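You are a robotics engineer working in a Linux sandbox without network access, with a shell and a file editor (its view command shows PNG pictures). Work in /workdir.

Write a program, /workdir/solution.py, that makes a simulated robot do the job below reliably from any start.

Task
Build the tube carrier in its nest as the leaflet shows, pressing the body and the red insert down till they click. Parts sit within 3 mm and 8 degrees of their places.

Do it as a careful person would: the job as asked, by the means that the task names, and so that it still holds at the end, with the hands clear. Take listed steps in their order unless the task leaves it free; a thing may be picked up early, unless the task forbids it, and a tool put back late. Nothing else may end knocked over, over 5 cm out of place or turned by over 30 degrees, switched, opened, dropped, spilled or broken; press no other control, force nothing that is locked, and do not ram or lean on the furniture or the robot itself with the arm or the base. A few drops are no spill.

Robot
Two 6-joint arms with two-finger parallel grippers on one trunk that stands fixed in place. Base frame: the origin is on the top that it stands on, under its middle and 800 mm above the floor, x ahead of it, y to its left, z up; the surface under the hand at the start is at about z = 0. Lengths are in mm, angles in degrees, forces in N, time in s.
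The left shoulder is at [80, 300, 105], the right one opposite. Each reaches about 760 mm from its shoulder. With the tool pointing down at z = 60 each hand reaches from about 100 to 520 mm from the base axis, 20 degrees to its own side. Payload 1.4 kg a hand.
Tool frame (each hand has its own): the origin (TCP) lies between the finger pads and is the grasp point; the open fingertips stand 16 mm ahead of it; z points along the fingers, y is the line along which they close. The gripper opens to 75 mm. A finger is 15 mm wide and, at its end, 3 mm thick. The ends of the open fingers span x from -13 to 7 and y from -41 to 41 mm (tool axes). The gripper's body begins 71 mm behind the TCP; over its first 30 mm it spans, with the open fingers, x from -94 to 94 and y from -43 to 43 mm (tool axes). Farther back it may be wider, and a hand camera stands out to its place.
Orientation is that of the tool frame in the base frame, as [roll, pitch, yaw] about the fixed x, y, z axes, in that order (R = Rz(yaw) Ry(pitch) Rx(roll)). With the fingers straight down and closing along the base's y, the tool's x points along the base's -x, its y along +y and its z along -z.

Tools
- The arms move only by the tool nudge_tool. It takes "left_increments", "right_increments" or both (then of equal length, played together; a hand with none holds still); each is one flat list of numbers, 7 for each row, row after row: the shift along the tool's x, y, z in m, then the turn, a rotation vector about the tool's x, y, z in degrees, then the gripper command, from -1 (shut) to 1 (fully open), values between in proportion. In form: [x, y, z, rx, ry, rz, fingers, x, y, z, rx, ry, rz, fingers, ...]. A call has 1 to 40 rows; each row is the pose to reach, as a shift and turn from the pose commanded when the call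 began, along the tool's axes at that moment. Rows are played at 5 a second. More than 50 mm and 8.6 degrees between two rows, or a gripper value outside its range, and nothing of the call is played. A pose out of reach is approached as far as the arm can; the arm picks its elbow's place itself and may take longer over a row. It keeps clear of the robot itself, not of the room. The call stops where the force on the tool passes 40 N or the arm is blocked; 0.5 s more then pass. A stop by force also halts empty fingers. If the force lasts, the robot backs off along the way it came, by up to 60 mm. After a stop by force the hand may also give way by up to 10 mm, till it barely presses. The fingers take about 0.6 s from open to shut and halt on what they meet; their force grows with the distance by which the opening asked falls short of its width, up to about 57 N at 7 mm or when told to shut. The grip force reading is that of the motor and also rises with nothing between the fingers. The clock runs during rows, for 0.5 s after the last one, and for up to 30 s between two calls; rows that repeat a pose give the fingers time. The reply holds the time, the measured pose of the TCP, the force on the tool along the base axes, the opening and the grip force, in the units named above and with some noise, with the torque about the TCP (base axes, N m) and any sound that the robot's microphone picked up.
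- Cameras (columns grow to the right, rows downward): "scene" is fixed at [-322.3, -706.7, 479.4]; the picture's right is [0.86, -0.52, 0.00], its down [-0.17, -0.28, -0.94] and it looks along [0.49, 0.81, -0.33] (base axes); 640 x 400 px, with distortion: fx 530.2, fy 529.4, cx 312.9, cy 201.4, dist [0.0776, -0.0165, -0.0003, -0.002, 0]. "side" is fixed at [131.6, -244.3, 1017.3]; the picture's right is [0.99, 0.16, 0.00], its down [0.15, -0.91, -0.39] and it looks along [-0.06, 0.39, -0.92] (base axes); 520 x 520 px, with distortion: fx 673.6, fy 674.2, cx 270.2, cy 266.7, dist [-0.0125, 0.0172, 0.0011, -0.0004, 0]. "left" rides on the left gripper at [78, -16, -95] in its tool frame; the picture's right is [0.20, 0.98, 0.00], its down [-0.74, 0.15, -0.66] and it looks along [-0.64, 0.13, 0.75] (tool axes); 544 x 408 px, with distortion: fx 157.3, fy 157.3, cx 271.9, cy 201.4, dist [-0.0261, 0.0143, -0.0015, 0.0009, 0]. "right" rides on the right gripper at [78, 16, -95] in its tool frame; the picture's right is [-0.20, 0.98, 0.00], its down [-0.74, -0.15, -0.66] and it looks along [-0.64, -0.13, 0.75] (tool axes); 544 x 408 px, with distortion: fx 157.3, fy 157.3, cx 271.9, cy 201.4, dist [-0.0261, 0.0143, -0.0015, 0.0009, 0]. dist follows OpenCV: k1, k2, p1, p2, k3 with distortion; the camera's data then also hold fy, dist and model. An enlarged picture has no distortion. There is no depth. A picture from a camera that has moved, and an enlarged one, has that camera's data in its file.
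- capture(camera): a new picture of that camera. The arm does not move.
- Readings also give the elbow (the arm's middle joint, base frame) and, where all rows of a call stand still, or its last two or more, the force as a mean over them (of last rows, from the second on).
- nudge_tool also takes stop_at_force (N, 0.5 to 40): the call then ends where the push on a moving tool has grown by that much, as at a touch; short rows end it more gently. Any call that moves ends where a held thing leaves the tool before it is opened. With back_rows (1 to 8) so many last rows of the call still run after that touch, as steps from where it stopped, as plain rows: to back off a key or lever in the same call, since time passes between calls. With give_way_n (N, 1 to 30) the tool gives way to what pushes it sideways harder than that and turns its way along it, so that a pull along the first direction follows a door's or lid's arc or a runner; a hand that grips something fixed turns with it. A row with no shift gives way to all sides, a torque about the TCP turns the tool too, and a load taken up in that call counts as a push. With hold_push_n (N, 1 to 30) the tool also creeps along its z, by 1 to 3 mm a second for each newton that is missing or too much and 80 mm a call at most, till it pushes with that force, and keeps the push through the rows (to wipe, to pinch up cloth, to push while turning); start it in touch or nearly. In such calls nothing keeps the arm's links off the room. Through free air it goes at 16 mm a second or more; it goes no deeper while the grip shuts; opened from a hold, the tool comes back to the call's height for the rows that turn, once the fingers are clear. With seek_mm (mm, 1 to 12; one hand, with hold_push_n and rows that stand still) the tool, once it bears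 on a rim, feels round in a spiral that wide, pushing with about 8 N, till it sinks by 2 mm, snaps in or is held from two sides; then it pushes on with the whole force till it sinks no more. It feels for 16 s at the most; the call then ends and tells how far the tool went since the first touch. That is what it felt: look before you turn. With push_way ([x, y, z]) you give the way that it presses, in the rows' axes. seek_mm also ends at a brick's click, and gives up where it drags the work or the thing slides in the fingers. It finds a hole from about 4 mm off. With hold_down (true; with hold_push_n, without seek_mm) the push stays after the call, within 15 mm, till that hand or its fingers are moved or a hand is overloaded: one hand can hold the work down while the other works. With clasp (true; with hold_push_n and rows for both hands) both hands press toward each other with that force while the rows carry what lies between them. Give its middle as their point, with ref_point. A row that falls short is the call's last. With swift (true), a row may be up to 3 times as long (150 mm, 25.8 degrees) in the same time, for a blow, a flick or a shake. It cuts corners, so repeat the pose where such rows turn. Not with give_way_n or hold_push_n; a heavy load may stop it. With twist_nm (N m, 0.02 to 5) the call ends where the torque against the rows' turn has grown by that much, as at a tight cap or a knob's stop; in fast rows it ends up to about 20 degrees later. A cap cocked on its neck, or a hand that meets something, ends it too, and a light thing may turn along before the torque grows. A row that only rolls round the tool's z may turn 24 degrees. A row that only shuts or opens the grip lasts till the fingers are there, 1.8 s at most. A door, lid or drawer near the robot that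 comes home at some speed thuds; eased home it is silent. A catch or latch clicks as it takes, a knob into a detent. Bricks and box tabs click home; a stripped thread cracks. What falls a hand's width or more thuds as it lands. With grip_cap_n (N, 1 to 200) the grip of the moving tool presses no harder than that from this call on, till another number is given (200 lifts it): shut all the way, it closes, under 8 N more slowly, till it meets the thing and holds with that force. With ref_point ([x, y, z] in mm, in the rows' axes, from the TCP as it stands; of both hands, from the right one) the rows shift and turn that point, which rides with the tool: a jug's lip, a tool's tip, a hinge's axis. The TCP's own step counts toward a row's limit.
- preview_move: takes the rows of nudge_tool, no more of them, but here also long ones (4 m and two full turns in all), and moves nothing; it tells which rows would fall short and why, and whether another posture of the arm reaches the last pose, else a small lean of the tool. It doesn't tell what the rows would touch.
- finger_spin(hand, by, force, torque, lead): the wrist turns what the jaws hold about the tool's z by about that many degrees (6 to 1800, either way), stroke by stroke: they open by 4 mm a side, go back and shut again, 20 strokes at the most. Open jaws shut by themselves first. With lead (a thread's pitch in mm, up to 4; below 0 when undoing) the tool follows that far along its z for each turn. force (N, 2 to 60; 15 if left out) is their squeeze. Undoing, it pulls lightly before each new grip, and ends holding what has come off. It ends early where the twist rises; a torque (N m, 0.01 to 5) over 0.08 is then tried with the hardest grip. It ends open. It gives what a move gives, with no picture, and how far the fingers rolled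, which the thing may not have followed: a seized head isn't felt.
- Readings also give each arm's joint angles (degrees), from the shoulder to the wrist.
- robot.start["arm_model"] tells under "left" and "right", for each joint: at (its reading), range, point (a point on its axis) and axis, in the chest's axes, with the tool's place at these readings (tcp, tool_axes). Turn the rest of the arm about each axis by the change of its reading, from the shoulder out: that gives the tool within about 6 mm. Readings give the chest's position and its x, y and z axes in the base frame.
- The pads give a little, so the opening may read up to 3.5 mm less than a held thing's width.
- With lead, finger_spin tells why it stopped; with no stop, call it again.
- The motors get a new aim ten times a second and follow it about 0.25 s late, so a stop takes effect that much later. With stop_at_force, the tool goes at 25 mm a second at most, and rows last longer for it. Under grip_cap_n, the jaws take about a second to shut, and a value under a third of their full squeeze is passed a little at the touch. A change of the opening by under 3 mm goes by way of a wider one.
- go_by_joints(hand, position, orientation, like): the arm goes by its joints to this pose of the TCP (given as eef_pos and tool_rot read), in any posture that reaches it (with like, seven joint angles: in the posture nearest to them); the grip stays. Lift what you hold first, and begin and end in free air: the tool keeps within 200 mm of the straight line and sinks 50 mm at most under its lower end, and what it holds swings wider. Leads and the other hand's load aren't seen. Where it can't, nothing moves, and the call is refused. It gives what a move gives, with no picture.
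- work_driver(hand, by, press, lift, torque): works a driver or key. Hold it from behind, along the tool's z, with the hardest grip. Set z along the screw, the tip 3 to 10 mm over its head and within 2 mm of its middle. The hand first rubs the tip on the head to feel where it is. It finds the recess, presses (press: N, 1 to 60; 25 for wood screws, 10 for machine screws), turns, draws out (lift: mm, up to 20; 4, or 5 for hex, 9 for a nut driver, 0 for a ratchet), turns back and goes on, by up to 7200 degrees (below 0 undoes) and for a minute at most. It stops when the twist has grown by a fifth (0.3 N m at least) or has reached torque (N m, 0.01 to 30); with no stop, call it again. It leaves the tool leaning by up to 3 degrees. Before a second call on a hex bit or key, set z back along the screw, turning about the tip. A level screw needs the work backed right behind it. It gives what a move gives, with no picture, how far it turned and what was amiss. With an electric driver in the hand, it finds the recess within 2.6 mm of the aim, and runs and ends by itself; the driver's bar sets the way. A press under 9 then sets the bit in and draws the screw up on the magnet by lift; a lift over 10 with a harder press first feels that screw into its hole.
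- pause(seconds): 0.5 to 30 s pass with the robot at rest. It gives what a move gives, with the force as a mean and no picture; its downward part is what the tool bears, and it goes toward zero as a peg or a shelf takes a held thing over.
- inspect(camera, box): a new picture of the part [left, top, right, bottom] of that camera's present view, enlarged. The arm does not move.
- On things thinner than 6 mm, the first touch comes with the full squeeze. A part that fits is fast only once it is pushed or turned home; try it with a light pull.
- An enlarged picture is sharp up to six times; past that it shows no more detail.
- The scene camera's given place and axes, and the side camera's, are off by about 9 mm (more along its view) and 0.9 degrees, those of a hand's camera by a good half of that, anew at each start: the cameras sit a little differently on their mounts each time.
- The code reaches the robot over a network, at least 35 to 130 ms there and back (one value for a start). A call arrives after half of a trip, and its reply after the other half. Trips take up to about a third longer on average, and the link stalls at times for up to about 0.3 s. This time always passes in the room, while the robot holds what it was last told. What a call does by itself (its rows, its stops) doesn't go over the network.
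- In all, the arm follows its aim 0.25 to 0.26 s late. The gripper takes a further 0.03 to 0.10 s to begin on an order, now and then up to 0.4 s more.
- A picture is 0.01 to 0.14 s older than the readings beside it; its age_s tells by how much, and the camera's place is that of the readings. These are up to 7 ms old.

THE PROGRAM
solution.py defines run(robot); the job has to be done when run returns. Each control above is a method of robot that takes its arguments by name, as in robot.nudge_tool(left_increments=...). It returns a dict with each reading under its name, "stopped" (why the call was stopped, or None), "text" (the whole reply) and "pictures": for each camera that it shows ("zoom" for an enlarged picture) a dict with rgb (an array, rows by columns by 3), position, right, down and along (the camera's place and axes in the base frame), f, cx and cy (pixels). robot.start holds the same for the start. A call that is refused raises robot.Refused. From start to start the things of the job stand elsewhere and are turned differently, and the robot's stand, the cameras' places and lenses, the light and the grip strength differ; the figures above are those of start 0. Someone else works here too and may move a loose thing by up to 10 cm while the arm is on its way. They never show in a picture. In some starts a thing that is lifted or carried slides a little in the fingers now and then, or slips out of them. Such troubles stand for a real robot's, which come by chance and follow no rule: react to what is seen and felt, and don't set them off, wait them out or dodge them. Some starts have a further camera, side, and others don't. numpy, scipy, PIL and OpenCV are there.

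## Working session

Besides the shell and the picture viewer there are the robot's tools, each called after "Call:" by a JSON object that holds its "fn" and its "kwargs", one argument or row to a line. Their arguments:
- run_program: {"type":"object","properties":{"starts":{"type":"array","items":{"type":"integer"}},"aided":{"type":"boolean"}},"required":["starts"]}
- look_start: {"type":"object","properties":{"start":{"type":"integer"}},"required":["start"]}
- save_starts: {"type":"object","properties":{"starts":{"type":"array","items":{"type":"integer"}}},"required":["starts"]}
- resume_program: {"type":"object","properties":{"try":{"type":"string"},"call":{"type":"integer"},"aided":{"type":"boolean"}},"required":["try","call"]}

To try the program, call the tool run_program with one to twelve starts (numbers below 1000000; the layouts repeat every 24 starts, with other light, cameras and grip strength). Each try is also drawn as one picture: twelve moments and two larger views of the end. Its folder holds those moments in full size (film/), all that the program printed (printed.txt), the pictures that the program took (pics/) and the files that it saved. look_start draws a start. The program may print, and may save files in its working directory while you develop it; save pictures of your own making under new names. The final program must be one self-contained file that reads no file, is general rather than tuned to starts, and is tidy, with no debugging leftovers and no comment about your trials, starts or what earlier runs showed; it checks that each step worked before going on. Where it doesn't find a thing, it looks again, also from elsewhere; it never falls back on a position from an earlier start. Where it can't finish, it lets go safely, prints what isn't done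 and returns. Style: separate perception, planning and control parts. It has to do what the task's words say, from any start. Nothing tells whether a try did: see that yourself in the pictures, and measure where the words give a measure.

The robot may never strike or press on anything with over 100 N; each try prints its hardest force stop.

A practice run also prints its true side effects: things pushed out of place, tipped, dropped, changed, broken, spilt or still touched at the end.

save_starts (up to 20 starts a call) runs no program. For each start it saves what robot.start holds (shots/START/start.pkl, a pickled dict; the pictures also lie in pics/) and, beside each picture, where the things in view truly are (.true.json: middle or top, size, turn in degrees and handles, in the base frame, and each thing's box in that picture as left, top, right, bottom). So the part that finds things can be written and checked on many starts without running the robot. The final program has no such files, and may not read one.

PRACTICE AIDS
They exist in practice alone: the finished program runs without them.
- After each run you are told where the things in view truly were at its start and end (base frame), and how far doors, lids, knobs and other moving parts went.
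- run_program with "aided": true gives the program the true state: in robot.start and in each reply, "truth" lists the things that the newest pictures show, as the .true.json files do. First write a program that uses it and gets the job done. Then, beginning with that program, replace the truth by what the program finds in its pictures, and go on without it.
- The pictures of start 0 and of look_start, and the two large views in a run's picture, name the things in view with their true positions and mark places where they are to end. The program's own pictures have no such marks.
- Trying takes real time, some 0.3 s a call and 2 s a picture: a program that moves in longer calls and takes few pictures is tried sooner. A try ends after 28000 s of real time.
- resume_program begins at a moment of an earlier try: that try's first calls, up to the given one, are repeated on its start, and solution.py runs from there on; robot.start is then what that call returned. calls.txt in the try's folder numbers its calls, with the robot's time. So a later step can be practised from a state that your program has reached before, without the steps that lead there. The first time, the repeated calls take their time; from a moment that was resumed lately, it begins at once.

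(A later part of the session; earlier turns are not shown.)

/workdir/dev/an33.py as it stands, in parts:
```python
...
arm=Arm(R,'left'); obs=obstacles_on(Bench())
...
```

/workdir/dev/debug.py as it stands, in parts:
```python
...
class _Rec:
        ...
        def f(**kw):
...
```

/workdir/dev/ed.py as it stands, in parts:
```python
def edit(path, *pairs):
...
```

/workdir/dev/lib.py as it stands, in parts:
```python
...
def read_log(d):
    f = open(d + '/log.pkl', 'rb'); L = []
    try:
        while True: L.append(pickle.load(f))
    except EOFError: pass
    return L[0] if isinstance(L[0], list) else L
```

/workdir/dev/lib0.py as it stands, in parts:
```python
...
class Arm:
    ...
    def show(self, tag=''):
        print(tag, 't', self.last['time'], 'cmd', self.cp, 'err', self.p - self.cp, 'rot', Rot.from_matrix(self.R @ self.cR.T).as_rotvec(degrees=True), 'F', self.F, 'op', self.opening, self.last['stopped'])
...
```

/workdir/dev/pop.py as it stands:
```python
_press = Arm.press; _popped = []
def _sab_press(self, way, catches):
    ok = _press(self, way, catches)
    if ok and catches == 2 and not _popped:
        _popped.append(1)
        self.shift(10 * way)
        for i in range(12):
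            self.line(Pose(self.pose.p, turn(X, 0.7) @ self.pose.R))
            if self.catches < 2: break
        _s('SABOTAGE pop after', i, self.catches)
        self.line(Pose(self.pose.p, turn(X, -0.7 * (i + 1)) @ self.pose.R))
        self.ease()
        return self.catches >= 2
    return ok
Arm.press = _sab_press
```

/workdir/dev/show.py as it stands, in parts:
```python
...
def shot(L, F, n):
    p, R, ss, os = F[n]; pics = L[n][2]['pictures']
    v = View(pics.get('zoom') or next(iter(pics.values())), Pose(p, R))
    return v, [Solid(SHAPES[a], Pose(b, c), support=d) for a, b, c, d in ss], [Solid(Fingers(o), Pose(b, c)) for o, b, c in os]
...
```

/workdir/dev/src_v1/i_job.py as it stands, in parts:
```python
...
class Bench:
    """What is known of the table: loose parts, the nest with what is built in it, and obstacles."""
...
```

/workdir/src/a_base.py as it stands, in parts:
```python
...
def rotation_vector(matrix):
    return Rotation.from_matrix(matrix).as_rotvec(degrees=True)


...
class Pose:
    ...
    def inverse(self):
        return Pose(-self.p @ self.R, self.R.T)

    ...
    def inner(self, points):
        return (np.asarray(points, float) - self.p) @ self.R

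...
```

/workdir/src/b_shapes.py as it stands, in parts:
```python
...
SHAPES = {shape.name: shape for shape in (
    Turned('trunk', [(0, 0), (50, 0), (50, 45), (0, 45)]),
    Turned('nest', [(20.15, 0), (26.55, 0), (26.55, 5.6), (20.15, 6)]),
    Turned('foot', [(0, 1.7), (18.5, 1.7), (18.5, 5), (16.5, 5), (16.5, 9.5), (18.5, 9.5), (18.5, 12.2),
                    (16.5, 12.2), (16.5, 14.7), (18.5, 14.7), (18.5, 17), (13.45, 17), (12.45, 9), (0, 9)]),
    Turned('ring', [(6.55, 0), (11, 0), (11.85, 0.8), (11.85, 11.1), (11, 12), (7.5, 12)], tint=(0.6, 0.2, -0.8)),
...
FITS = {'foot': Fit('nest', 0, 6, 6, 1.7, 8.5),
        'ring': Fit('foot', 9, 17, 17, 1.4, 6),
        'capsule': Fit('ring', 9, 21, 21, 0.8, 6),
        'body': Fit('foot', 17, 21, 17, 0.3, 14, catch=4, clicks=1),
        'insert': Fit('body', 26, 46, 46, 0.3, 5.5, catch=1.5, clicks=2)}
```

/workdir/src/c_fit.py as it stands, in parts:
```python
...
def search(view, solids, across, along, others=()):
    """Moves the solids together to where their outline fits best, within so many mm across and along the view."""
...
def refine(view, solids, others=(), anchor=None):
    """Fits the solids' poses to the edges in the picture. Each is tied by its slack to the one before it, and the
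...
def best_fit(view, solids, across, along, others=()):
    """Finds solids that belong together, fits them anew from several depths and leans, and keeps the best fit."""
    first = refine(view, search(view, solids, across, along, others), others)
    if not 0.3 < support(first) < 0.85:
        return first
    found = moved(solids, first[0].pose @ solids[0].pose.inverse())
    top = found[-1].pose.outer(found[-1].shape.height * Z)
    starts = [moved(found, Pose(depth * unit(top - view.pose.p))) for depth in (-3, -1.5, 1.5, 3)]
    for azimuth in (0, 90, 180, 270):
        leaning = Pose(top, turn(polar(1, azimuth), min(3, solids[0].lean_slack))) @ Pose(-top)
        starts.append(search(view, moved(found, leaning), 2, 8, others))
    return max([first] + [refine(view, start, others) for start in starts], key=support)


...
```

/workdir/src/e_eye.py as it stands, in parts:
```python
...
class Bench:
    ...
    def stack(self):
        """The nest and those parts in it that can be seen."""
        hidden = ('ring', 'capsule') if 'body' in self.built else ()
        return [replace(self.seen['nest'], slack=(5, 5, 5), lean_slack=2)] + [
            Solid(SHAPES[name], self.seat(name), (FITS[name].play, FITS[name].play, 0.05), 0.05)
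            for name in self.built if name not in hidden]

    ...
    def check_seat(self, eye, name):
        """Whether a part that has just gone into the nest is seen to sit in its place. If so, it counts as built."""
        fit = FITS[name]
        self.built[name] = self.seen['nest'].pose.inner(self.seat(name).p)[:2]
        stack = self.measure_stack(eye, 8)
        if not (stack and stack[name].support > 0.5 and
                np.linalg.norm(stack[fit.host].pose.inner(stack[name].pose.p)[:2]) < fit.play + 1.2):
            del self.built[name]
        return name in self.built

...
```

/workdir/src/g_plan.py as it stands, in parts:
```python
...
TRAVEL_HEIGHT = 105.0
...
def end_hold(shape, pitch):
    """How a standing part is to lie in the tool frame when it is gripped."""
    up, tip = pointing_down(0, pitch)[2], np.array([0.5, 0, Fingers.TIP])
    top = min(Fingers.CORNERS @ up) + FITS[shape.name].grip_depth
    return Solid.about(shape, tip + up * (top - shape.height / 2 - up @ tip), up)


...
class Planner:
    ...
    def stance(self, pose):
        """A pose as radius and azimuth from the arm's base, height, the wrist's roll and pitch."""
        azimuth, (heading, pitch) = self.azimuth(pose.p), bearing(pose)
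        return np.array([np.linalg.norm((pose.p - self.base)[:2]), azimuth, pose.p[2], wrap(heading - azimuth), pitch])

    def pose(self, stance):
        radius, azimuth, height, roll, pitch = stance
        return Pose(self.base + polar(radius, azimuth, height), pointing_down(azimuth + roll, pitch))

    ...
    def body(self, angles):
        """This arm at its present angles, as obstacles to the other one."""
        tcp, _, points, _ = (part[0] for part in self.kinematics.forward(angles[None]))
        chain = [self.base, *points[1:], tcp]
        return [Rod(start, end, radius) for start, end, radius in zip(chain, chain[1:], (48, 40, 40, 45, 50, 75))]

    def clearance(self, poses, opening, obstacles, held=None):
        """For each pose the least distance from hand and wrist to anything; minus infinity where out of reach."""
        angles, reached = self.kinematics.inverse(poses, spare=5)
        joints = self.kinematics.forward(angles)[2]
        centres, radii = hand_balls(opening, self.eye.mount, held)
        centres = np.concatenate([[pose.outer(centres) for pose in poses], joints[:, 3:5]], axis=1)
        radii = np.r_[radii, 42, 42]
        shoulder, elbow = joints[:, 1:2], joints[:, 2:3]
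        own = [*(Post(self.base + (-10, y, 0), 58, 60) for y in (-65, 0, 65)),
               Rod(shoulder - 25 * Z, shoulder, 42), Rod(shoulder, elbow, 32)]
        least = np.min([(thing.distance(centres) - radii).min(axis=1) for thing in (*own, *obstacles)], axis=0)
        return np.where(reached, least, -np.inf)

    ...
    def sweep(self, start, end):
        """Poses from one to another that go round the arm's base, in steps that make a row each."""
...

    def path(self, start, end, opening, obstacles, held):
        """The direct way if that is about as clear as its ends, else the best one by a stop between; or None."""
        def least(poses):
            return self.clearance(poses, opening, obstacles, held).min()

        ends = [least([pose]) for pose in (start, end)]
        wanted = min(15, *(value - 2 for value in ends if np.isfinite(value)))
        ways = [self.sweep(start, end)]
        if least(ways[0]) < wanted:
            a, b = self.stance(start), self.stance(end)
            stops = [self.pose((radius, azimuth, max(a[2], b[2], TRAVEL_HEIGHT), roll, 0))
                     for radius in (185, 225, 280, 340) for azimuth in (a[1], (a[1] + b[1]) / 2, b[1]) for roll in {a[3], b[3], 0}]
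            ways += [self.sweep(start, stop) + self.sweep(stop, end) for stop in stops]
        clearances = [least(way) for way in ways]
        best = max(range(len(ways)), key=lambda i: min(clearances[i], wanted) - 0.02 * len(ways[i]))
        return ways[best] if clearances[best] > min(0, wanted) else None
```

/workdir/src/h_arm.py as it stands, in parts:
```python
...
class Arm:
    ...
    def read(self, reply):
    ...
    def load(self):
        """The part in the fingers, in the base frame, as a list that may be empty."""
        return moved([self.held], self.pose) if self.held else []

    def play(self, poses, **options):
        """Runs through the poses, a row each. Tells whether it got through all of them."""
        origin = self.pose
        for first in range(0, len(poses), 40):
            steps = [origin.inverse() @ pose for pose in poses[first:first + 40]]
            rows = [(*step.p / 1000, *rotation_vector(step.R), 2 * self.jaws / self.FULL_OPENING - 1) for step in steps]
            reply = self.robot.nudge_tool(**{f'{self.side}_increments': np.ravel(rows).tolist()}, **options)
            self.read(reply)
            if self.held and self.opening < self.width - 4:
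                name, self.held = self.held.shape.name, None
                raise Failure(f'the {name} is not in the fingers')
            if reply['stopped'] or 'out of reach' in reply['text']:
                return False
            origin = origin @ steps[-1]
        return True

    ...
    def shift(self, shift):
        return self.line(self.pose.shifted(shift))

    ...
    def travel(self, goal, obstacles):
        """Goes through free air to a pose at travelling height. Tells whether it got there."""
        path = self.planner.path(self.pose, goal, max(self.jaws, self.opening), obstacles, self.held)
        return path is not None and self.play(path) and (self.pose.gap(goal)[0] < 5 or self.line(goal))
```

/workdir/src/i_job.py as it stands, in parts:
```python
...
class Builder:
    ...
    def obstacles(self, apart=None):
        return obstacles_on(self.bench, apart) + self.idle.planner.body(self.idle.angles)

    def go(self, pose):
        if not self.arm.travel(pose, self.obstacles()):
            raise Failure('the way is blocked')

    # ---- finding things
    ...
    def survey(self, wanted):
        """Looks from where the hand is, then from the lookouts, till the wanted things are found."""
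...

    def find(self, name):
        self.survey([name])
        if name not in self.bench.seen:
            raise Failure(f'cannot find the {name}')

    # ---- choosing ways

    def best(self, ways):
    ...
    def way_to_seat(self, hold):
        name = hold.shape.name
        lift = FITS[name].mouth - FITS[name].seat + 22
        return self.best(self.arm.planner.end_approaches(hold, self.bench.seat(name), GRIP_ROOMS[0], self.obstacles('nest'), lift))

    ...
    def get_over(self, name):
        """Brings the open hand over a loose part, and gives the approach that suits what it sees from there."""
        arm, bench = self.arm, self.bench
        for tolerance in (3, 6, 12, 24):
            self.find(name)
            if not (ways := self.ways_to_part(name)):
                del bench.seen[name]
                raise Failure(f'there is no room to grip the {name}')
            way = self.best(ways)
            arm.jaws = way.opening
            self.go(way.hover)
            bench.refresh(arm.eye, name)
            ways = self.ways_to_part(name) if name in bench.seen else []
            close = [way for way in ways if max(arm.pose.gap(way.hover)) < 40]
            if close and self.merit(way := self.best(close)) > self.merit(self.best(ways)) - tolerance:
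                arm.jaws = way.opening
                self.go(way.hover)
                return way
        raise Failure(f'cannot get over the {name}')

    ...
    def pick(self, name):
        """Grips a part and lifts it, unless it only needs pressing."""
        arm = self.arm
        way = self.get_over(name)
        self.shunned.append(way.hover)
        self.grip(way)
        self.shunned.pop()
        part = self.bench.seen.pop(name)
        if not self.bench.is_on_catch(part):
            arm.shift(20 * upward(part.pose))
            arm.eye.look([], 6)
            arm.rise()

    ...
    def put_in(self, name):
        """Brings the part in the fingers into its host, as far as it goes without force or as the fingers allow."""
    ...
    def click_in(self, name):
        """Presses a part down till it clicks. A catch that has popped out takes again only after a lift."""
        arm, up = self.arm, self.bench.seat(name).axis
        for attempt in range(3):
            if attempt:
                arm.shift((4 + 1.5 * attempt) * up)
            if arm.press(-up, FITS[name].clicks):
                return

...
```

View /workdir/start0/pics/000_scene.png

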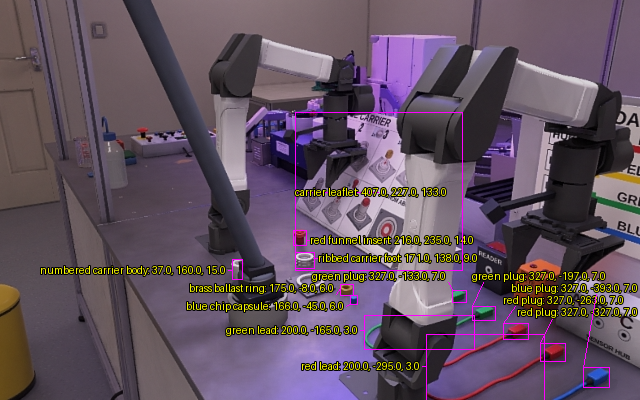

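```bash
cd /workdir; cat dev/ed.py; cat > /tmp/e.py <<'E'
exec(open('/workdir/dev/ed.py').read())
edit('src/g_plan.py',
 ("radii = np.r_[radii, 42, 42]", "radii = np.r_[radii, 42, 62]"),
 ('''    def path(self, start, end, opening, obstacles, held):
        """The direct way if that is about as clear as its ends, else the best one by a stop between; or None."""
''', '''    def paths(self, start, end, opening, obstacles, held):
        """The direct way if that is about as clear as its ends, then the best of the ways by a stop between."""
'''),
 ('''        ways = [self.sweep(start, end)]
        if least(ways[0]) < wanted:
            a, b = self.stance(start), self.stance(end)
            stops = [self.pose((radius, azimuth, max(a[2], b[2], TRAVEL_HEIGHT), roll, 0))
                     for radius in (185, 225, 280, 340) for azimuth in (a[1], (a[1] + b[1]) / 2, b[1]) for roll in {a[3], b[3], 0}]
            ways += [self.sweep(start, stop) + self.sweep(stop, end) for stop in stops]
        clearances = [least(way) for way in ways]
        best = max(range(len(ways)), key=lambda i: min(clearances[i], wanted) - 0.02 * len(ways[i]))
        return ways[best] if clearances[best] > min(0, wanted) else None
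''', '''        direct, a, b = self.sweep(start, end), self.stance(start), self.stance(end)
        if least(direct) >= wanted:
            yield direct
        stops = [self.pose((radius, azimuth, max(a[2], b[2], TRAVEL_HEIGHT), roll, 0))
                 for radius in (160, 190, 230, 280, 340) for azimuth in (a[1], (a[1] + b[1]) / 2, b[1]) for roll in {a[3], b[3], 0}]
        rated = [(least(path), path) for path in (direct, *(self.sweep(start, stop) + self.sweep(stop, end) for stop in stops))]
        rated.sort(key=lambda entry: 0.02 * len(entry[1]) - min(entry[0], wanted))
        yield from (path for clearance, path in rated[:12] if clearance > min(0, wanted))
'''))
edit('src/h_arm.py',
 ('''    def play(self, poses, **options):
''', '''    def rows(self, origin, poses):
        """The robot's argument for a move through the poses."""
        steps = [origin.inverse() @ pose for pose in poses]
        rows = [(*step.p / 1000, *rotation_vector(step.R), 2 * self.jaws / self.FULL_OPENING - 1) for step in steps]
        return {f'{self.side}_increments': np.ravel(rows).tolist()}

    def allows(self, poses):
        """Whether the robot itself finds a path to be in reach and clear of its body."""
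        return 'fall short' not in self.robot.preview_move(**self.rows(self.pose, poses[::1 + len(poses) // 41]))['text']

    def play(self, poses, **options):
'''),
 ('''            steps = [origin.inverse() @ pose for pose in poses[first:first + 40]]
            rows = [(*step.p / 1000, *rotation_vector(step.R), 2 * self.jaws / self.FULL_OPENING - 1) for step in steps]
            reply = self.robot.nudge_tool(**{f'{self.side}_increments': np.ravel(rows).tolist()}, **options)
''', '''            batch = poses[first:first + 40]
            reply = self.robot.nudge_tool(**self.rows(origin, batch), **options)
'''),
 ("            origin = origin @ steps[-1]\n", "            origin = batch[-1]\n"),
 ('''        path = self.planner.path(self.pose, goal, max(self.jaws, self.opening), obstacles, self.held)
''', '''        path = next(filter(self.allows, self.planner.paths(self.pose, goal, max(self.jaws, self.opening), obstacles, self.held)), None)
'''))
edit('src/i_job.py',
 ('''        if not self.arm.travel(pose, self.obstacles()):
            raise Failure''', '''        if not self.arm.travel(pose, self.obstacles()):
            self.shunned.append(pose)
            raise Failure'''),
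 ('''            self.shunned.append(way.hover)
            self.go(way.hover)
            self.put_in(name)''', '''            self.go(way.hover)
            self.shunned.append(way.hover)
            self.put_in(name)'''),
 ("arm.shift((4 + 1.5 * attempt) * up)", "arm.shift((7 + 3 * attempt) * up)"))
E
python /tmp/e.py; python dev/an33.py | head -17
cat > dev/an34.py <<'E'
# check_seat offline: positives (part in) and negatives (part absent) for the top part
exec(open('/workdir/dev/show.py').read())
import os
def variants(v, stack, fingers):
    a = best_fit(v, stack, 8, 8, fingers)
    top = search(v, a[-1:], 2, 0, [*fingers, *a[:-1]])
    b = refine(v, a[:-1] + top, fingers)
    off = lambda s: np.linalg.norm(s[-2].pose.inner(s[-1].pose.p)[:2])
    return '%.2f(%.1f) %.2f(%.1f)' % (a[-1].support, off(a), b[-1].support, off(b))
for d in sorted(glob.glob('/workdir/runs/0[12][579]_start*')):
    if not os.path.exists(d + '/fits.pkl'): continue
    L, F = read_log(d), pickle.load(open(d + '/fits.pkl', 'rb'))
    done = {}
    for n in sorted(F):
        v, ss, fingers = shot(L, F, n) if F[n][2] and F[n][2][0][0] == 'nest' else (None, [], [])
        names = [s.shape.name for s in ss]
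        if not ss or fingers[0].shape.half < 9: continue
        bench = Bench(); bench.seen['nest'] = ss[0]
        if names == ['nest', 'foot', 'ring', 'capsule']: key = 'pos'
        elif names == ['nest', 'foot', 'ring'] and fingers[0].shape.half > 14: key = 'neg'
        else: continue
        if len(done.setdefault(key, [])) >= 3: continue
        if key == 'pos' and L[n][0] != 'inspect': continue
        for s in ss[1:3]: bench.built[s.shape.name] = ss[0].pose.inner(s.pose.p)[:2]
        bench.built['capsule'] = bench.built['ring']
        done[key].append('#%d ' % n + variants(v, bench.stack(), fingers))
    print(d[-11:], done, flush=True)
E
timeout 550 python dev/an34.py
```

```text
def edit(path, *pairs):
    s = open(path).read()
    for a, b in pairs:
        if isinstance(a, tuple):
            i = s.index(a[0]); j = s.index(a[1], i) if a[1] else len(s); s = s[:i] + b + s[j:]
        else:
            assert s.count(a) == 1, (path, a, s.count(a)); s = s.replace(a, b)
    open(path, 'w').write(s)
                    -120   -90   -60   -30     0    30    60    90   120
(105, (-60, 150))  3j 81 3j102 3j123   -31 3b 65 3b 47 3b 15    -5    -6
(105, (-20, 150))  3j 67 3j 86   -19   -13 3b 11 4b 12    -0    -7    -5
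(105, (20, 140))   3j 55 3j 71    -7    -5   -13    -4    -4    -3   -12
(105, (60, 130))   3j 45   -12    -3     1    -5    -5    -9    -4    -3
(105, (130, 110))  3j 26     5     2    -5    -5    -4   -12    -5 j-inf
(105, (170, 40))   3j 30     4    -5    -4    -5    -6    -7    -4 j-inf
(105, (170, -30))  3j 52    -6    -5    -5    -5    -5   -13    -5 j-inf
(105, (170, -70))  3j 65    ok    ok    ok    -7    -5    ok    ok j-inf
(25, (-60, 150))   3j 81 3j102 3j123    -8 3b 65 3b 47 3b 15    -5    -6
(25, (-20, 150))   3j 67 3j 86   -26   -30 3b 11 4b 91    -8    -4    -4
(25, (20, 140))    3j 55 3j 71    -4 4b 49 4b 67    -5    -6    -4    -5
(25, (60, 130))    3j 45    -7    -4   -10    -6    -5    -4    -6    -5
(25, (130, 110))   3j 26    -5    -5    -8    -5    -4    -4   -10 j-inf
(25, (170, 40))    3j 30    -5    -8    -7    -5    -3   -10   -12 j-inf
(25, (170, -30))   3j 52    -8    -6    -6    -3   -10   -14    -3 j-inf
(25, (170, -70))   3j 65    -6    -7   -15   -13    -9    -5    -7 j-inf
/015_start0 {}
015_start14 {}
/015_start5 {}
/017_start1 {'neg': ['#120 0.13(0.2) 0.33(1.8)'], 'pos': ['#180 0.67(0.7) 0.69(0.8)']}
017_start10 {}
017_start11 {'neg': ['#115 0.12(0.1) 0.38(1.9)'], 'pos': ['#162 0.70(0.3) 0.72(0.3)', '#167 0.76(0.3) 0.74(0.3)']}
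/017_start2 {'neg': ['#121 0.09(0.2) 0.34(1.9)'], 'pos': ['#173 0.64(0.4) 0.65(0.5)', '#178 0.40(0.6) 0.45(1.0)']}
/017_start3 {'neg': ['#125 0.11(0.1) 0.37(1.9)', '#131 0.55(0.1) 0.49(0.7)'], 'pos': ['#173 0.67(0.6) 0.70(0.6)']}
/017_start4 {'neg': ['#116 0.36(0.1) 0.49(0.8)'], 'pos': ['#166 0.72(0.2) 0.72(0.2)', '#171 0.77(0.2) 0.77(0.2)', '#176 0.86(0.2) 0.86(0.2)']}
/017_start5 {'neg': ['#103 0.14(0.0) 0.18(1.2)'], 'pos': ['#147 0.72(0.7) 0.71(0.8)', '#152 0.74(0.8) 0.79(0.8)']}
/017_start6 {'neg': ['#103 0.19(0.0) 0.20(1.6)', '#105 0.12(0.1) 0.48(1.7)'], 'pos': ['#190 0.35(0.1) 0.70(0.8)', '#192 0.35(0.1) 0.67(0.7)']}
/017_start7 {'neg': ['#163 0.08(0.2) 0.34(1.9)'], 'pos': ['#209 0.39(0.1) 0.65(0.6)', '#214 0.81(0.5) 0.83(0.5)']}
/017_start8 {'neg': ['#104 0.08(0.0) 0.10(1.4)'], 'pos': ['#168 0.64(0.6) 0.64(0.7)', '#173 0.39(0.4) 0.46(1.1)']}
/017_start9 {'neg': ['#99 0.08(0.1) 0.35(1.8)'], 'pos': ['#144 0.64(0.3) 0.63(0.3)']}
019_start12 {'neg': ['#94 0.09(0.1) 0.34(1.9)'], 'pos': ['#143 0.37(0.1) 0.72(0.6)']}
019_start13 {}
019_start15 {'neg': ['#107 0.11(0.1) 0.32(1.8)', '#210 0.25(1.1) 0.49(2.2)'], 'pos': ['#164 0.22(0.1) 0.36(1.5)', '#165 0.23(0.1) 0.41(1.4)', '#259 0.63(0.5) 0.63(0.5)']}
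019_start16 {'neg': ['#90 0.15(0.1) 0.37(1.7)'], 'pos': ['#137 0.77(0.2) 0.77(0.2)', '#141 0.71(0.1) 0.63(0.6)']}
025_start13 {'neg': ['#103 0.10(0.1) 0.41(1.9)']}
025_start20 {'neg': ['#101 0.10(0.1) 0.36(1.9)'], 'pos': ['#206 0.68(0.5) 0.69(0.5)', '#210 0.87(0.5) 0.85(0.5)']}
025_start23 {'neg': ['#132 0.08(0.2) 0.13(1.3)'], 'pos': ['#176 0.45(0.5) 0.51(0.7)']}
025_start37 {'neg': ['#111 0.11(0.1) 0.44(2.0)', '#232 0.48(0.1) 0.63(0.8)', '#257 0.71(0.5) 0.67(0.5)'], 'pos': ['#165 0.31(0.1) 0.70(0.5)', '#167 0.27(0.0) 0.70(0.6)', '#169 0.37(0.1) 0.66(0.6)']}
```

```bash
cd /workdir; cat > /tmp/e.py <<'E'
exec(open('/workdir/dev/ed.py').read())
edit('src/c_fit.py',
 ('''    first = refine(view, search(view, solids, across, along, others), others)
    if not 0.3''', '''    first = refine(view, search(view, solids, across, along, others), others)
    *hosts, last = first
    if hosts and last.support < 0.6:
        first = max(first, refine(view, hosts + search(view, [last], 1.5, 0, [*hosts, *others]), others), key=support)
    if not 0.3'''))
edit('src/e_eye.py', ("stack[name].support > 0.5 and", "stack[name].support > 0.53 and"))
edit('src/i_job.py',
 ('''    def find(self, name):
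        self.survey([name])
        if name not in self.bench.seen:
            raise''', '''    def find(self, name):
        """Looks for a thing till it is found. Failing that, the hand ends over the nest, into which it may have fallen."""
        self.survey([name])
        if name not in self.bench.seen:
            if name in FITS:
                self.go(self.way_to_seat(end_hold(SHAPES[name], 0)).hover)
            raise'''))
E
python /tmp/e.py; dev/mk.sh dev/pop.py
```

```text
1743 solution.py
```

Call:
{"fn": "run_program", "kwargs": {
  "starts": [13,20,17,18,19,21,22,37],
  "aided": true
}}

```text
start 13: the program ran to its end; ended at 310 s after 311 calls; force stops 0; side effects: none; picture: runs/027_start13/film.png
truly, at the start (base frame, mm): ribbed carrier foot middle [221.0, 174.0, 9.0], turned 178.0 degrees; brass ballast ring middle [50.0, 174.0, 6.0], turned -54.0 degrees; blue chip capsule middle [0.0, 138.0, 6.0], turned 61.0 degrees; numbered carrier body middle [290.0, 19.0, 15.0], turned -60.0 degrees; red funnel insert middle [104.0, 75.0, 14.0], turned -82.0 degrees; carrier leaflet middle [387.0, 344.0, 133.0], turned -94.0 degrees; red plug middle [377.0, -327.0, 7.0], turned -90.0 degrees; red plug middle [377.0, -263.0, 7.0], turned -90.0 degrees; blue plug middle [377.0, -393.0, 7.0], turned -90.0 degrees; green plug middle [377.0, -197.0, 7.0], turned -90.0 degrees; red lead middle [250.0, -295.0, 3.0]; green plug middle [377.0, -133.0, 7.0], turned -90.0 degrees; green lead middle [250.0, -165.0, 3.0]
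truly, at the end (base frame, mm): ribbed carrier foot middle [183.0, 51.0, 15.0], turned -129.0 degrees; brass ballast ring middle [183.0, 51.0, 21.0], turned -36.0 degrees; blue chip capsule middle [184.0, 51.0, 21.0], turned -166.0 degrees; numbered carrier body middle [183.0, 51.0, 38.0], turned -74.0 degrees; red funnel insert middle [183.0, 51.0, 46.0], turned -128.0 degrees; red plug middle [377.0, -327.0, 7.0], turned -90.0 degrees; red plug middle [377.0, -263.0, 7.0], turned -90.0 degrees; blue plug middle [377.0, -393.0, 7.0], turned -90.0 degrees; green plug middle [377.0, -197.0, 7.0], turned -90.0 degrees; carrier leaflet middle [387.0, 344.0, 133.0], turned -94.0 degrees; red lead middle [250.0, -295.0, 3.0]; green plug middle [377.0, -133.0, 7.0], turned -90.0 degrees; green lead middle [250.0, -165.0, 3.0]
#226 snap
#273 snap
SABOTAGE pop after 11 2
#287 pop
#302 snap
END calls 311 pics 95 t 310 real 691 cpu 85 mem 202

start 20: the program ran to its end; ended at 374 s after 343 calls; force stops 0; side effects: none; picture: runs/027_start20/film.png
truly, at the start (base frame, mm): ribbed carrier foot middle [206.0, 249.0, 9.0], turned 36.0 degrees; brass ballast ring middle [190.0, 110.0, 6.0], turned 147.0 degrees; blue chip capsule middle [259.0, -15.0, 6.0], turned -151.0 degrees; numbered carrier body middle [145.0, 165.0, 15.0], turned 48.0 degrees; red funnel insert middle [59.0, -134.0, 14.0], turned 129.0 degrees; carrier leaflet middle [394.0, 211.0, 133.0], turned -89.0 degrees; red plug middle [327.0, -327.0, 7.0], turned -90.0 degrees; red plug middle [327.0, -263.0, 7.0], turned -90.0 degrees; blue plug middle [327.0, -393.0, 7.0], turned -90.0 degrees; green plug middle [327.0, -197.0, 7.0], turned -90.0 degrees; red lead middle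 [200.0, -295.0, 3.0]; green plug middle [327.0, -133.0, 7.0], turned -90.0 degrees; green lead middle [200.0, -165.0, 3.0]
truly, at the end (base frame, mm): ribbed carrier foot middle [133.0, 50.0, 15.0], turned 81.0 degrees; brass ballast ring middle [133.0, 49.0, 21.0], turned 160.0 degrees; blue chip capsule middle [133.0, 50.0, 21.0], turned -127.0 degrees; numbered carrier body middle [133.0, 50.0, 38.0], turned 33.0 degrees; red funnel insert middle [133.0, 50.0, 46.0], turned -95.0 degrees; red plug middle [327.0, -327.0, 7.0], turned -90.0 degrees; red plug middle [327.0, -263.0, 7.0], turned -90.0 degrees; blue plug middle [327.0, -393.0, 7.0], turned -90.0 degrees; green plug middle [327.0, -197.0, 7.0], turned -90.0 degrees; carrier leaflet middle [394.0, 211.0, 133.0], turned -89.0 degrees; red lead middle [200.0, -295.0, 3.0]; green plug middle [327.0, -133.0, 7.0], turned -90.0 degrees; green lead middle [200.0, -165.0, 3.0]
#50 stopped in row 9 (left hand): the held thing left the tool; the comman
#50 !! place: the foot is not in the fingers
#82 stopped in row 3 (left hand): the held thing left the tool; the comman
#82 !! put_in: the foot is not in the fingers
#85 check_seat foot False
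#86 check_seat foot False
#278 snap
#321 snap
SABOTAGE pop after 11 2
END calls 343 pics 119 t 374 real 816 cpu 144 mem 179

start 17: the program ran to its end; ended at 269 s after 301 calls; force stops 0; side effects: none; picture: runs/027_start17/film.png
truly, at the start (base frame, mm): ribbed carrier foot middle [110.0, 99.0, 9.0], turned 20.0 degrees; brass ballast ring middle [134.0, -100.0, 6.0], turned 119.0 degrees; blue chip capsule middle [109.0, -18.0, 6.0], turned 16.0 degrees; numbered carrier body middle [148.0, 197.0, 15.0], turned -115.0 degrees; red funnel insert middle [256.0, 95.0, 14.0], turned -148.0 degrees; red plug middle [377.0, -327.0, 7.0], turned -90.0 degrees; red plug middle [377.0, -263.0, 7.0], turned -90.0 degrees; blue plug middle [377.0, -393.0, 7.0], turned -90.0 degrees; green plug middle [377.0, -197.0, 7.0], turned -90.0 degrees; carrier leaflet middle [447.0, 228.0, 133.0], turned -88.0 degrees; red lead middle [250.0, -295.0, 3.0]; green plug middle [377.0, -133.0, 7.0], turned -90.0 degrees; green lead middle [250.0, -165.0, 3.0]
truly, at the end (base frame, mm): ribbed carrier foot middle [183.0, 49.0, 15.0], turned 22.0 degrees; brass ballast ring middle [183.0, 50.0, 21.0], turned 85.0 degrees; blue chip capsule middle [183.0, 49.0, 21.0], turned 11.0 degrees; numbered carrier body middle [183.0, 49.0, 38.0], turned -131.0 degrees; red funnel insert middle [183.0, 49.0, 46.0], turned -166.0 degrees; red plug middle [377.0, -327.0, 7.0], turned -90.0 degrees; red plug middle [377.0, -263.0, 7.0], turned -90.0 degrees; blue plug middle [377.0, -393.0, 7.0], turned -90.0 degrees; green plug middle [377.0, -197.0, 7.0], turned -90.0 degrees; red lead middle [250.0, -295.0, 3.0]; green plug middle [377.0, -133.0, 7.0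], turned -90.0 degrees; carrier leaflet middle [447.0, 228.0, 133.0], turned -88.0 degrees; green lead middle [250.0, -165.0, 3.0]
#187 !! grip: the body has moved
#231 snap
#278 snap
SABOTAGE pop after 11 2
END calls 301 pics 101 t 269 real 624 cpu 81 mem 197

start 18: the program ran to its end; ended at 361 s after 324 calls; force stops 0; side effects: none; picture: runs/027_start18/film.png
truly, at the start (base frame, mm): ribbed carrier foot middle [229.0, 154.0, 9.0], turned -48.0 degrees; brass ballast ring middle [314.0, 7.0, 6.0], turned -154.0 degrees; blue chip capsule middle [243.0, 57.0, 6.0], turned -59.0 degrees; numbered carrier body middle [230.0, 253.0, 15.0], turned -170.0 degrees; red funnel insert middle [21.0, 156.0, 14.0], turned -178.0 degrees; red plug middle [377.0, -327.0, 7.0], turned -90.0 degrees; red plug middle [377.0, -263.0, 7.0], turned -90.0 degrees; blue plug middle [377.0, -393.0, 7.0], turned -90.0 degrees; green plug middle [377.0, -197.0, 7.0], turned -90.0 degrees; red lead middle [250.0, -295.0, 3.0]; green plug middle [377.0, -133.0, 7.0], turned -90.0 degrees; carrier leaflet middle [481.0, 184.0, 133.0], turned -83.0 degrees; green lead middle [250.0, -165.0, 3.0]
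truly, at the end (base frame, mm): ribbed carrier foot middle [183.0, 49.0, 15.0], turned -31.0 degrees; brass ballast ring middle [183.0, 49.0, 21.0], turned -177.0 degrees; blue chip capsule middle [183.0, 49.0, 21.0], turned -119.0 degrees; numbered carrier body middle [183.0, 49.0, 38.0], turned 120.0 degrees; red funnel insert middle [183.0, 49.0, 46.0], turned -64.0 degrees; red plug middle [377.0, -327.0, 7.0], turned -90.0 degrees; red plug middle [377.0, -263.0, 7.0], turned -90.0 degrees; blue plug middle [377.0, -393.0, 7.0], turned -90.0 degrees; green plug middle [377.0, -197.0, 7.0], turned -90.0 degrees; red lead middle [250.0, -295.0, 3.0]; green plug middle [377.0, -133.0, 7.0], turned -90.0 degrees; green lead middle [250.0, -165.0, 3.0]; carrier leaflet middle [481.0, 184.0, 133.0], turned -83.0 degrees
#105 stopped in row 4 (left hand): the held thing left the tool; the comman
#105 !! pick: the ring is not in the fingers
#256 snap
#302 snap
SABOTAGE pop after 11 2
END calls 324 pics 105 t 361 real 775 cpu 127 mem 194

start 19: the program ran to its end; ended at 1684 s after 933 calls; force stops 0; side effects: none; picture: runs/027_start19/film.png
truly, at the start (base frame, mm): ribbed carrier foot middle [249.0, 294.0, 9.0], turned 102.0 degrees; brass ballast ring middle [158.0, 224.0, 6.0], turned 104.0 degrees; blue chip capsule middle [244.0, 147.0, 6.0], turned -10.0 degrees; numbered carrier body middle [208.0, 219.0, 15.0], turned 102.0 degrees; red funnel insert middle [241.0, 94.0, 14.0], turned -170.0 degrees; red plug middle [377.0, -277.0, 7.0], turned -90.0 degrees; blue plug middle [377.0, -343.0, 7.0], turned -90.0 degrees; red plug middle [377.0, -213.0, 7.0], turned -90.0 degrees; carrier leaflet middle [461.0, 254.0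, 133.0], turned -86.0 degrees; green plug middle [377.0, -147.0, 7.0], turned -90.0 degrees; red lead middle [250.0, -245.0, 3.0]; green plug middle [377.0, -83.0, 7.0], turned -90.0 degrees; green lead middle [250.0, -115.0, 3.0]
truly, at the end (base frame, mm): ribbed carrier foot middle [183.0, 100.0, 15.0], turned 83.0 degrees; brass ballast ring middle [183.0, 101.0, 21.0], turned 81.0 degrees; blue chip capsule middle [183.0, 101.0, 21.0], turned -101.0 degrees; numbered carrier body middle [167.0, 173.0, 16.0], turned -140.0 degrees; red funnel insert middle [161.0, 180.0, 16.0], turned -140.0 degrees; red plug middle [377.0, -277.0, 7.0], turned -90.0 degrees; blue plug middle [377.0, -343.0, 7.0], turned -90.0 degrees; red plug middle [377.0, -213.0, 7.0], turned -90.0 degrees; green plug middle [377.0, -147.0, 7.0], turned -90.0 degrees; red lead middle [250.0, -245.0, 3.0]; carrier leaflet middle [461.0, 254.0, 133.0], turned -86.0 degrees; green plug middle [377.0, -83.0, 7.0], turned -90.0 degrees; green lead middle [250.0, -115.0, 3.0]
Not put in: insert (cannot get over the insert).
#86 stopped in row 3 (left hand): the held thing left the tool; the comman
#86 !! pick: the ring is not in the fingers
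#247 snap
#298 snap
#307 pop
SABOTAGE pop after 6 1
#653 !! get_over: cannot get over the insert
#736 !! get_over: cannot get over the insert
#829 !! get_over: cannot get over the insert
#929 !! get_over: cannot get over the insert
#929 !! add: cannot get over the insert
END calls 933 pics 348 t 1684 real 3268 cpu 1091 mem 200

start 21: the program ran to its end; ended at 461 s after 364 calls; force stops 0; side effects: none; picture: runs/027_start21/film.png
truly, at the start (base frame, mm): ribbed carrier foot middle [144.0, 50.0, 9.0], turned -58.0 degrees; brass ballast ring middle [250.0, 39.0, 6.0], turned -163.0 degrees; blue chip capsule middle [228.0, 260.0, 6.0], turned 178.0 degrees; numbered carrier body middle [264.0, 98.0, 15.0], turned 42.0 degrees; red funnel insert middle [219.0, 343.0, 14.0], turned -12.0 degrees; blue plug middle [377.0, -293.0, 7.0], turned -90.0 degrees; red plug middle [377.0, -227.0, 7.0], turned -90.0 degrees; carrier leaflet middle [412.0, 392.0, 133.0], turned -86.0 degrees; red plug middle [377.0, -163.0, 7.0], turned -90.0 degrees; red lead middle [250.0, -195.0, 3.0]; green plug middle [377.0, -97.0, 7.0], turned -90.0 degrees; green plug middle [377.0, -33.0, 7.0], turned -90.0 degrees; green lead middle [250.0, -65.0, 3.0]
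truly, at the end (base frame, mm): ribbed carrier foot middle [183.0, 151.0, 15.0], turned -48.0 degrees; brass ballast ring middle [183.0, 151.0, 21.0], turned -151.0 degrees; blue chip capsule middle [183.0, 150.0, 21.0], turned 173.0 degrees; numbered carrier body middle [183.0, 151.0, 38.0], turned 34.0 degrees; red funnel insert middle [183.0, 151.0, 46.0], turned -98.0 degrees; blue plug middle [377.0, -293.0, 7.0], turned -90.0 degrees; red plug middle [377.0, -227.0, 7.0], turned -90.0 degrees; red plug middle [377.0, -163.0, 7.0], turned -90.0 degrees; carrier leaflet middle [412.0, 392.0, 133.0], turned -86.0 degrees; red lead middle [250.0, -195.0, 3.0]; green plug middle [377.0, -97.0, 7.0], turned -90.0 degrees; green plug middle [377.0, -33.0, 7.0], turned -90.0 degrees; green lead middle [250.0, -65.0, 3.0]
#31 !! grip: the foot has moved
#236 snap
#282 snap
#286 pop
SABOTAGE pop after 2 1
#356 snap
END calls 364 pics 122 t 461 real 985 cpu 218 mem 178

start 22: the program ran to its end; ended at 348 s after 350 calls; force stops 0; side effects: none; picture: runs/027_start22/film.png
truly, at the start (base frame, mm): ribbed carrier foot middle [91.0, 96.0, 9.0], turned 89.0 degrees; brass ballast ring middle [254.0, 407.0, 6.0], turned -145.0 degrees; blue chip capsule middle [39.0, 153.0, 6.0], turned -140.0 degrees; numbered carrier body middle [250.0, 211.0, 15.0], turned 49.0 degrees; red funnel insert middle [182.0, 235.0, 14.0], turned 85.0 degrees; blue plug middle [377.0, -293.0, 7.0], turned -90.0 degrees; red plug middle [377.0, -227.0, 7.0], turned -90.0 degrees; carrier leaflet middle [449.0, 320.0, 133.0], turned -90.0 degrees; red plug middle [377.0, -163.0, 7.0], turned -90.0 degrees; red lead middle [250.0, -195.0, 3.0]; green plug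 middle [377.0, -97.0, 7.0], turned -90.0 degrees; green plug middle [377.0, -33.0, 7.0], turned -90.0 degrees; green lead middle [250.0, -65.0, 3.0]
truly, at the end (base frame, mm): ribbed carrier foot middle [183.0, 150.0, 15.0], turned 127.0 degrees; brass ballast ring middle [183.0, 150.0, 21.0], turned 133.0 degrees; blue chip capsule middle [183.0, 150.0, 21.0], turned -113.0 degrees; numbered carrier body middle [183.0, 150.0, 38.0], turned 25.0 degrees; red funnel insert middle [183.0, 150.0, 46.0], turned 24.0 degrees; blue plug middle [377.0, -293.0, 7.0], turned -90.0 degrees; red plug middle [377.0, -227.0, 7.0], turned -90.0 degrees; red plug middle [377.0, -163.0, 7.0], turned -90.0 degrees; carrier leaflet middle [449.0, 320.0, 133.0], turned -90.0 degrees; red lead middle [250.0, -195.0, 3.0]; green plug middle [377.0, -97.0, 7.0], turned -90.0 degrees; green plug middle [377.0, -33.0, 7.0], turned -90.0 degrees; green lead middle [250.0, -65.0, 3.0]
#31 !! grip: the foot has moved
#90 stopped in row 5 (left hand): the force on the tool changed by as much
#269 snap
#321 snap
#324 pop
SABOTAGE pop after 1 1
#341 snap
END calls 350 pics 105 t 348 real 759 cpu 105 mem 194

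start 37: the program ran to its end; ended at 324 s after 317 calls; force stops 0; side effects: none; picture: runs/027_start37/film.png
truly, at the start (base frame, mm): ribbed carrier foot middle [221.0, 174.0, 9.0], turned 178.0 degrees; brass ballast ring middle [50.0, 174.0, 6.0], turned -54.0 degrees; blue chip capsule middle [0.0, 138.0, 6.0], turned 61.0 degrees; numbered carrier body middle [290.0, 19.0, 15.0], turned -60.0 degrees; red funnel insert middle [104.0, 75.0, 14.0], turned -82.0 degrees; carrier leaflet middle [387.0, 344.0, 133.0], turned -94.0 degrees; red plug middle [377.0, -327.0, 7.0], turned -90.0 degrees; red plug middle [377.0, -263.0, 7.0], turned -90.0 degrees; blue plug middle [377.0, -393.0, 7.0], turned -90.0 degrees; green plug middle [377.0, -197.0, 7.0], turned -90.0 degrees; red lead middle [250.0, -295.0, 3.0]; green plug middle [377.0, -133.0, 7.0], turned -90.0 degrees; green lead middle [250.0, -165.0, 3.0]
truly, at the end (base frame, mm): ribbed carrier foot middle [183.0, 50.0, 15.0], turned -130.0 degrees; brass ballast ring middle [183.0, 50.0, 21.0], turned -36.0 degrees; blue chip capsule middle [183.0, 51.0, 21.0], turned 176.0 degrees; numbered carrier body middle [183.0, 50.0, 38.0], turned -103.0 degrees; red funnel insert middle [183.0, 50.0, 46.0], turned -128.0 degrees; red plug middle [377.0, -327.0, 7.0], turned -90.0 degrees; red plug middle [377.0, -263.0, 7.0], turned -90.0 degrees; blue plug middle [377.0, -393.0, 7.0], turned -90.0 degrees; green plug middle [377.0, -197.0, 7.0], turned -90.0 degrees; carrier leaflet middle [387.0, 344.0, 133.0], turned -94.0 degrees; red lead middle [250.0, -295.0, 3.0]; green plug middle [377.0, -133.0, 7.0], turned -90.0 degrees; green lead middle [250.0, -165.0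, 3.0]
#199 stopped in row 4 (left hand): the held thing left the tool; the comman
#199 !! place: the body is not in the fingers
#246 snap
#295 snap
SABOTAGE pop after 11 2
END calls 317 pics 104 t 324 real 720 cpu 113 mem 171
```

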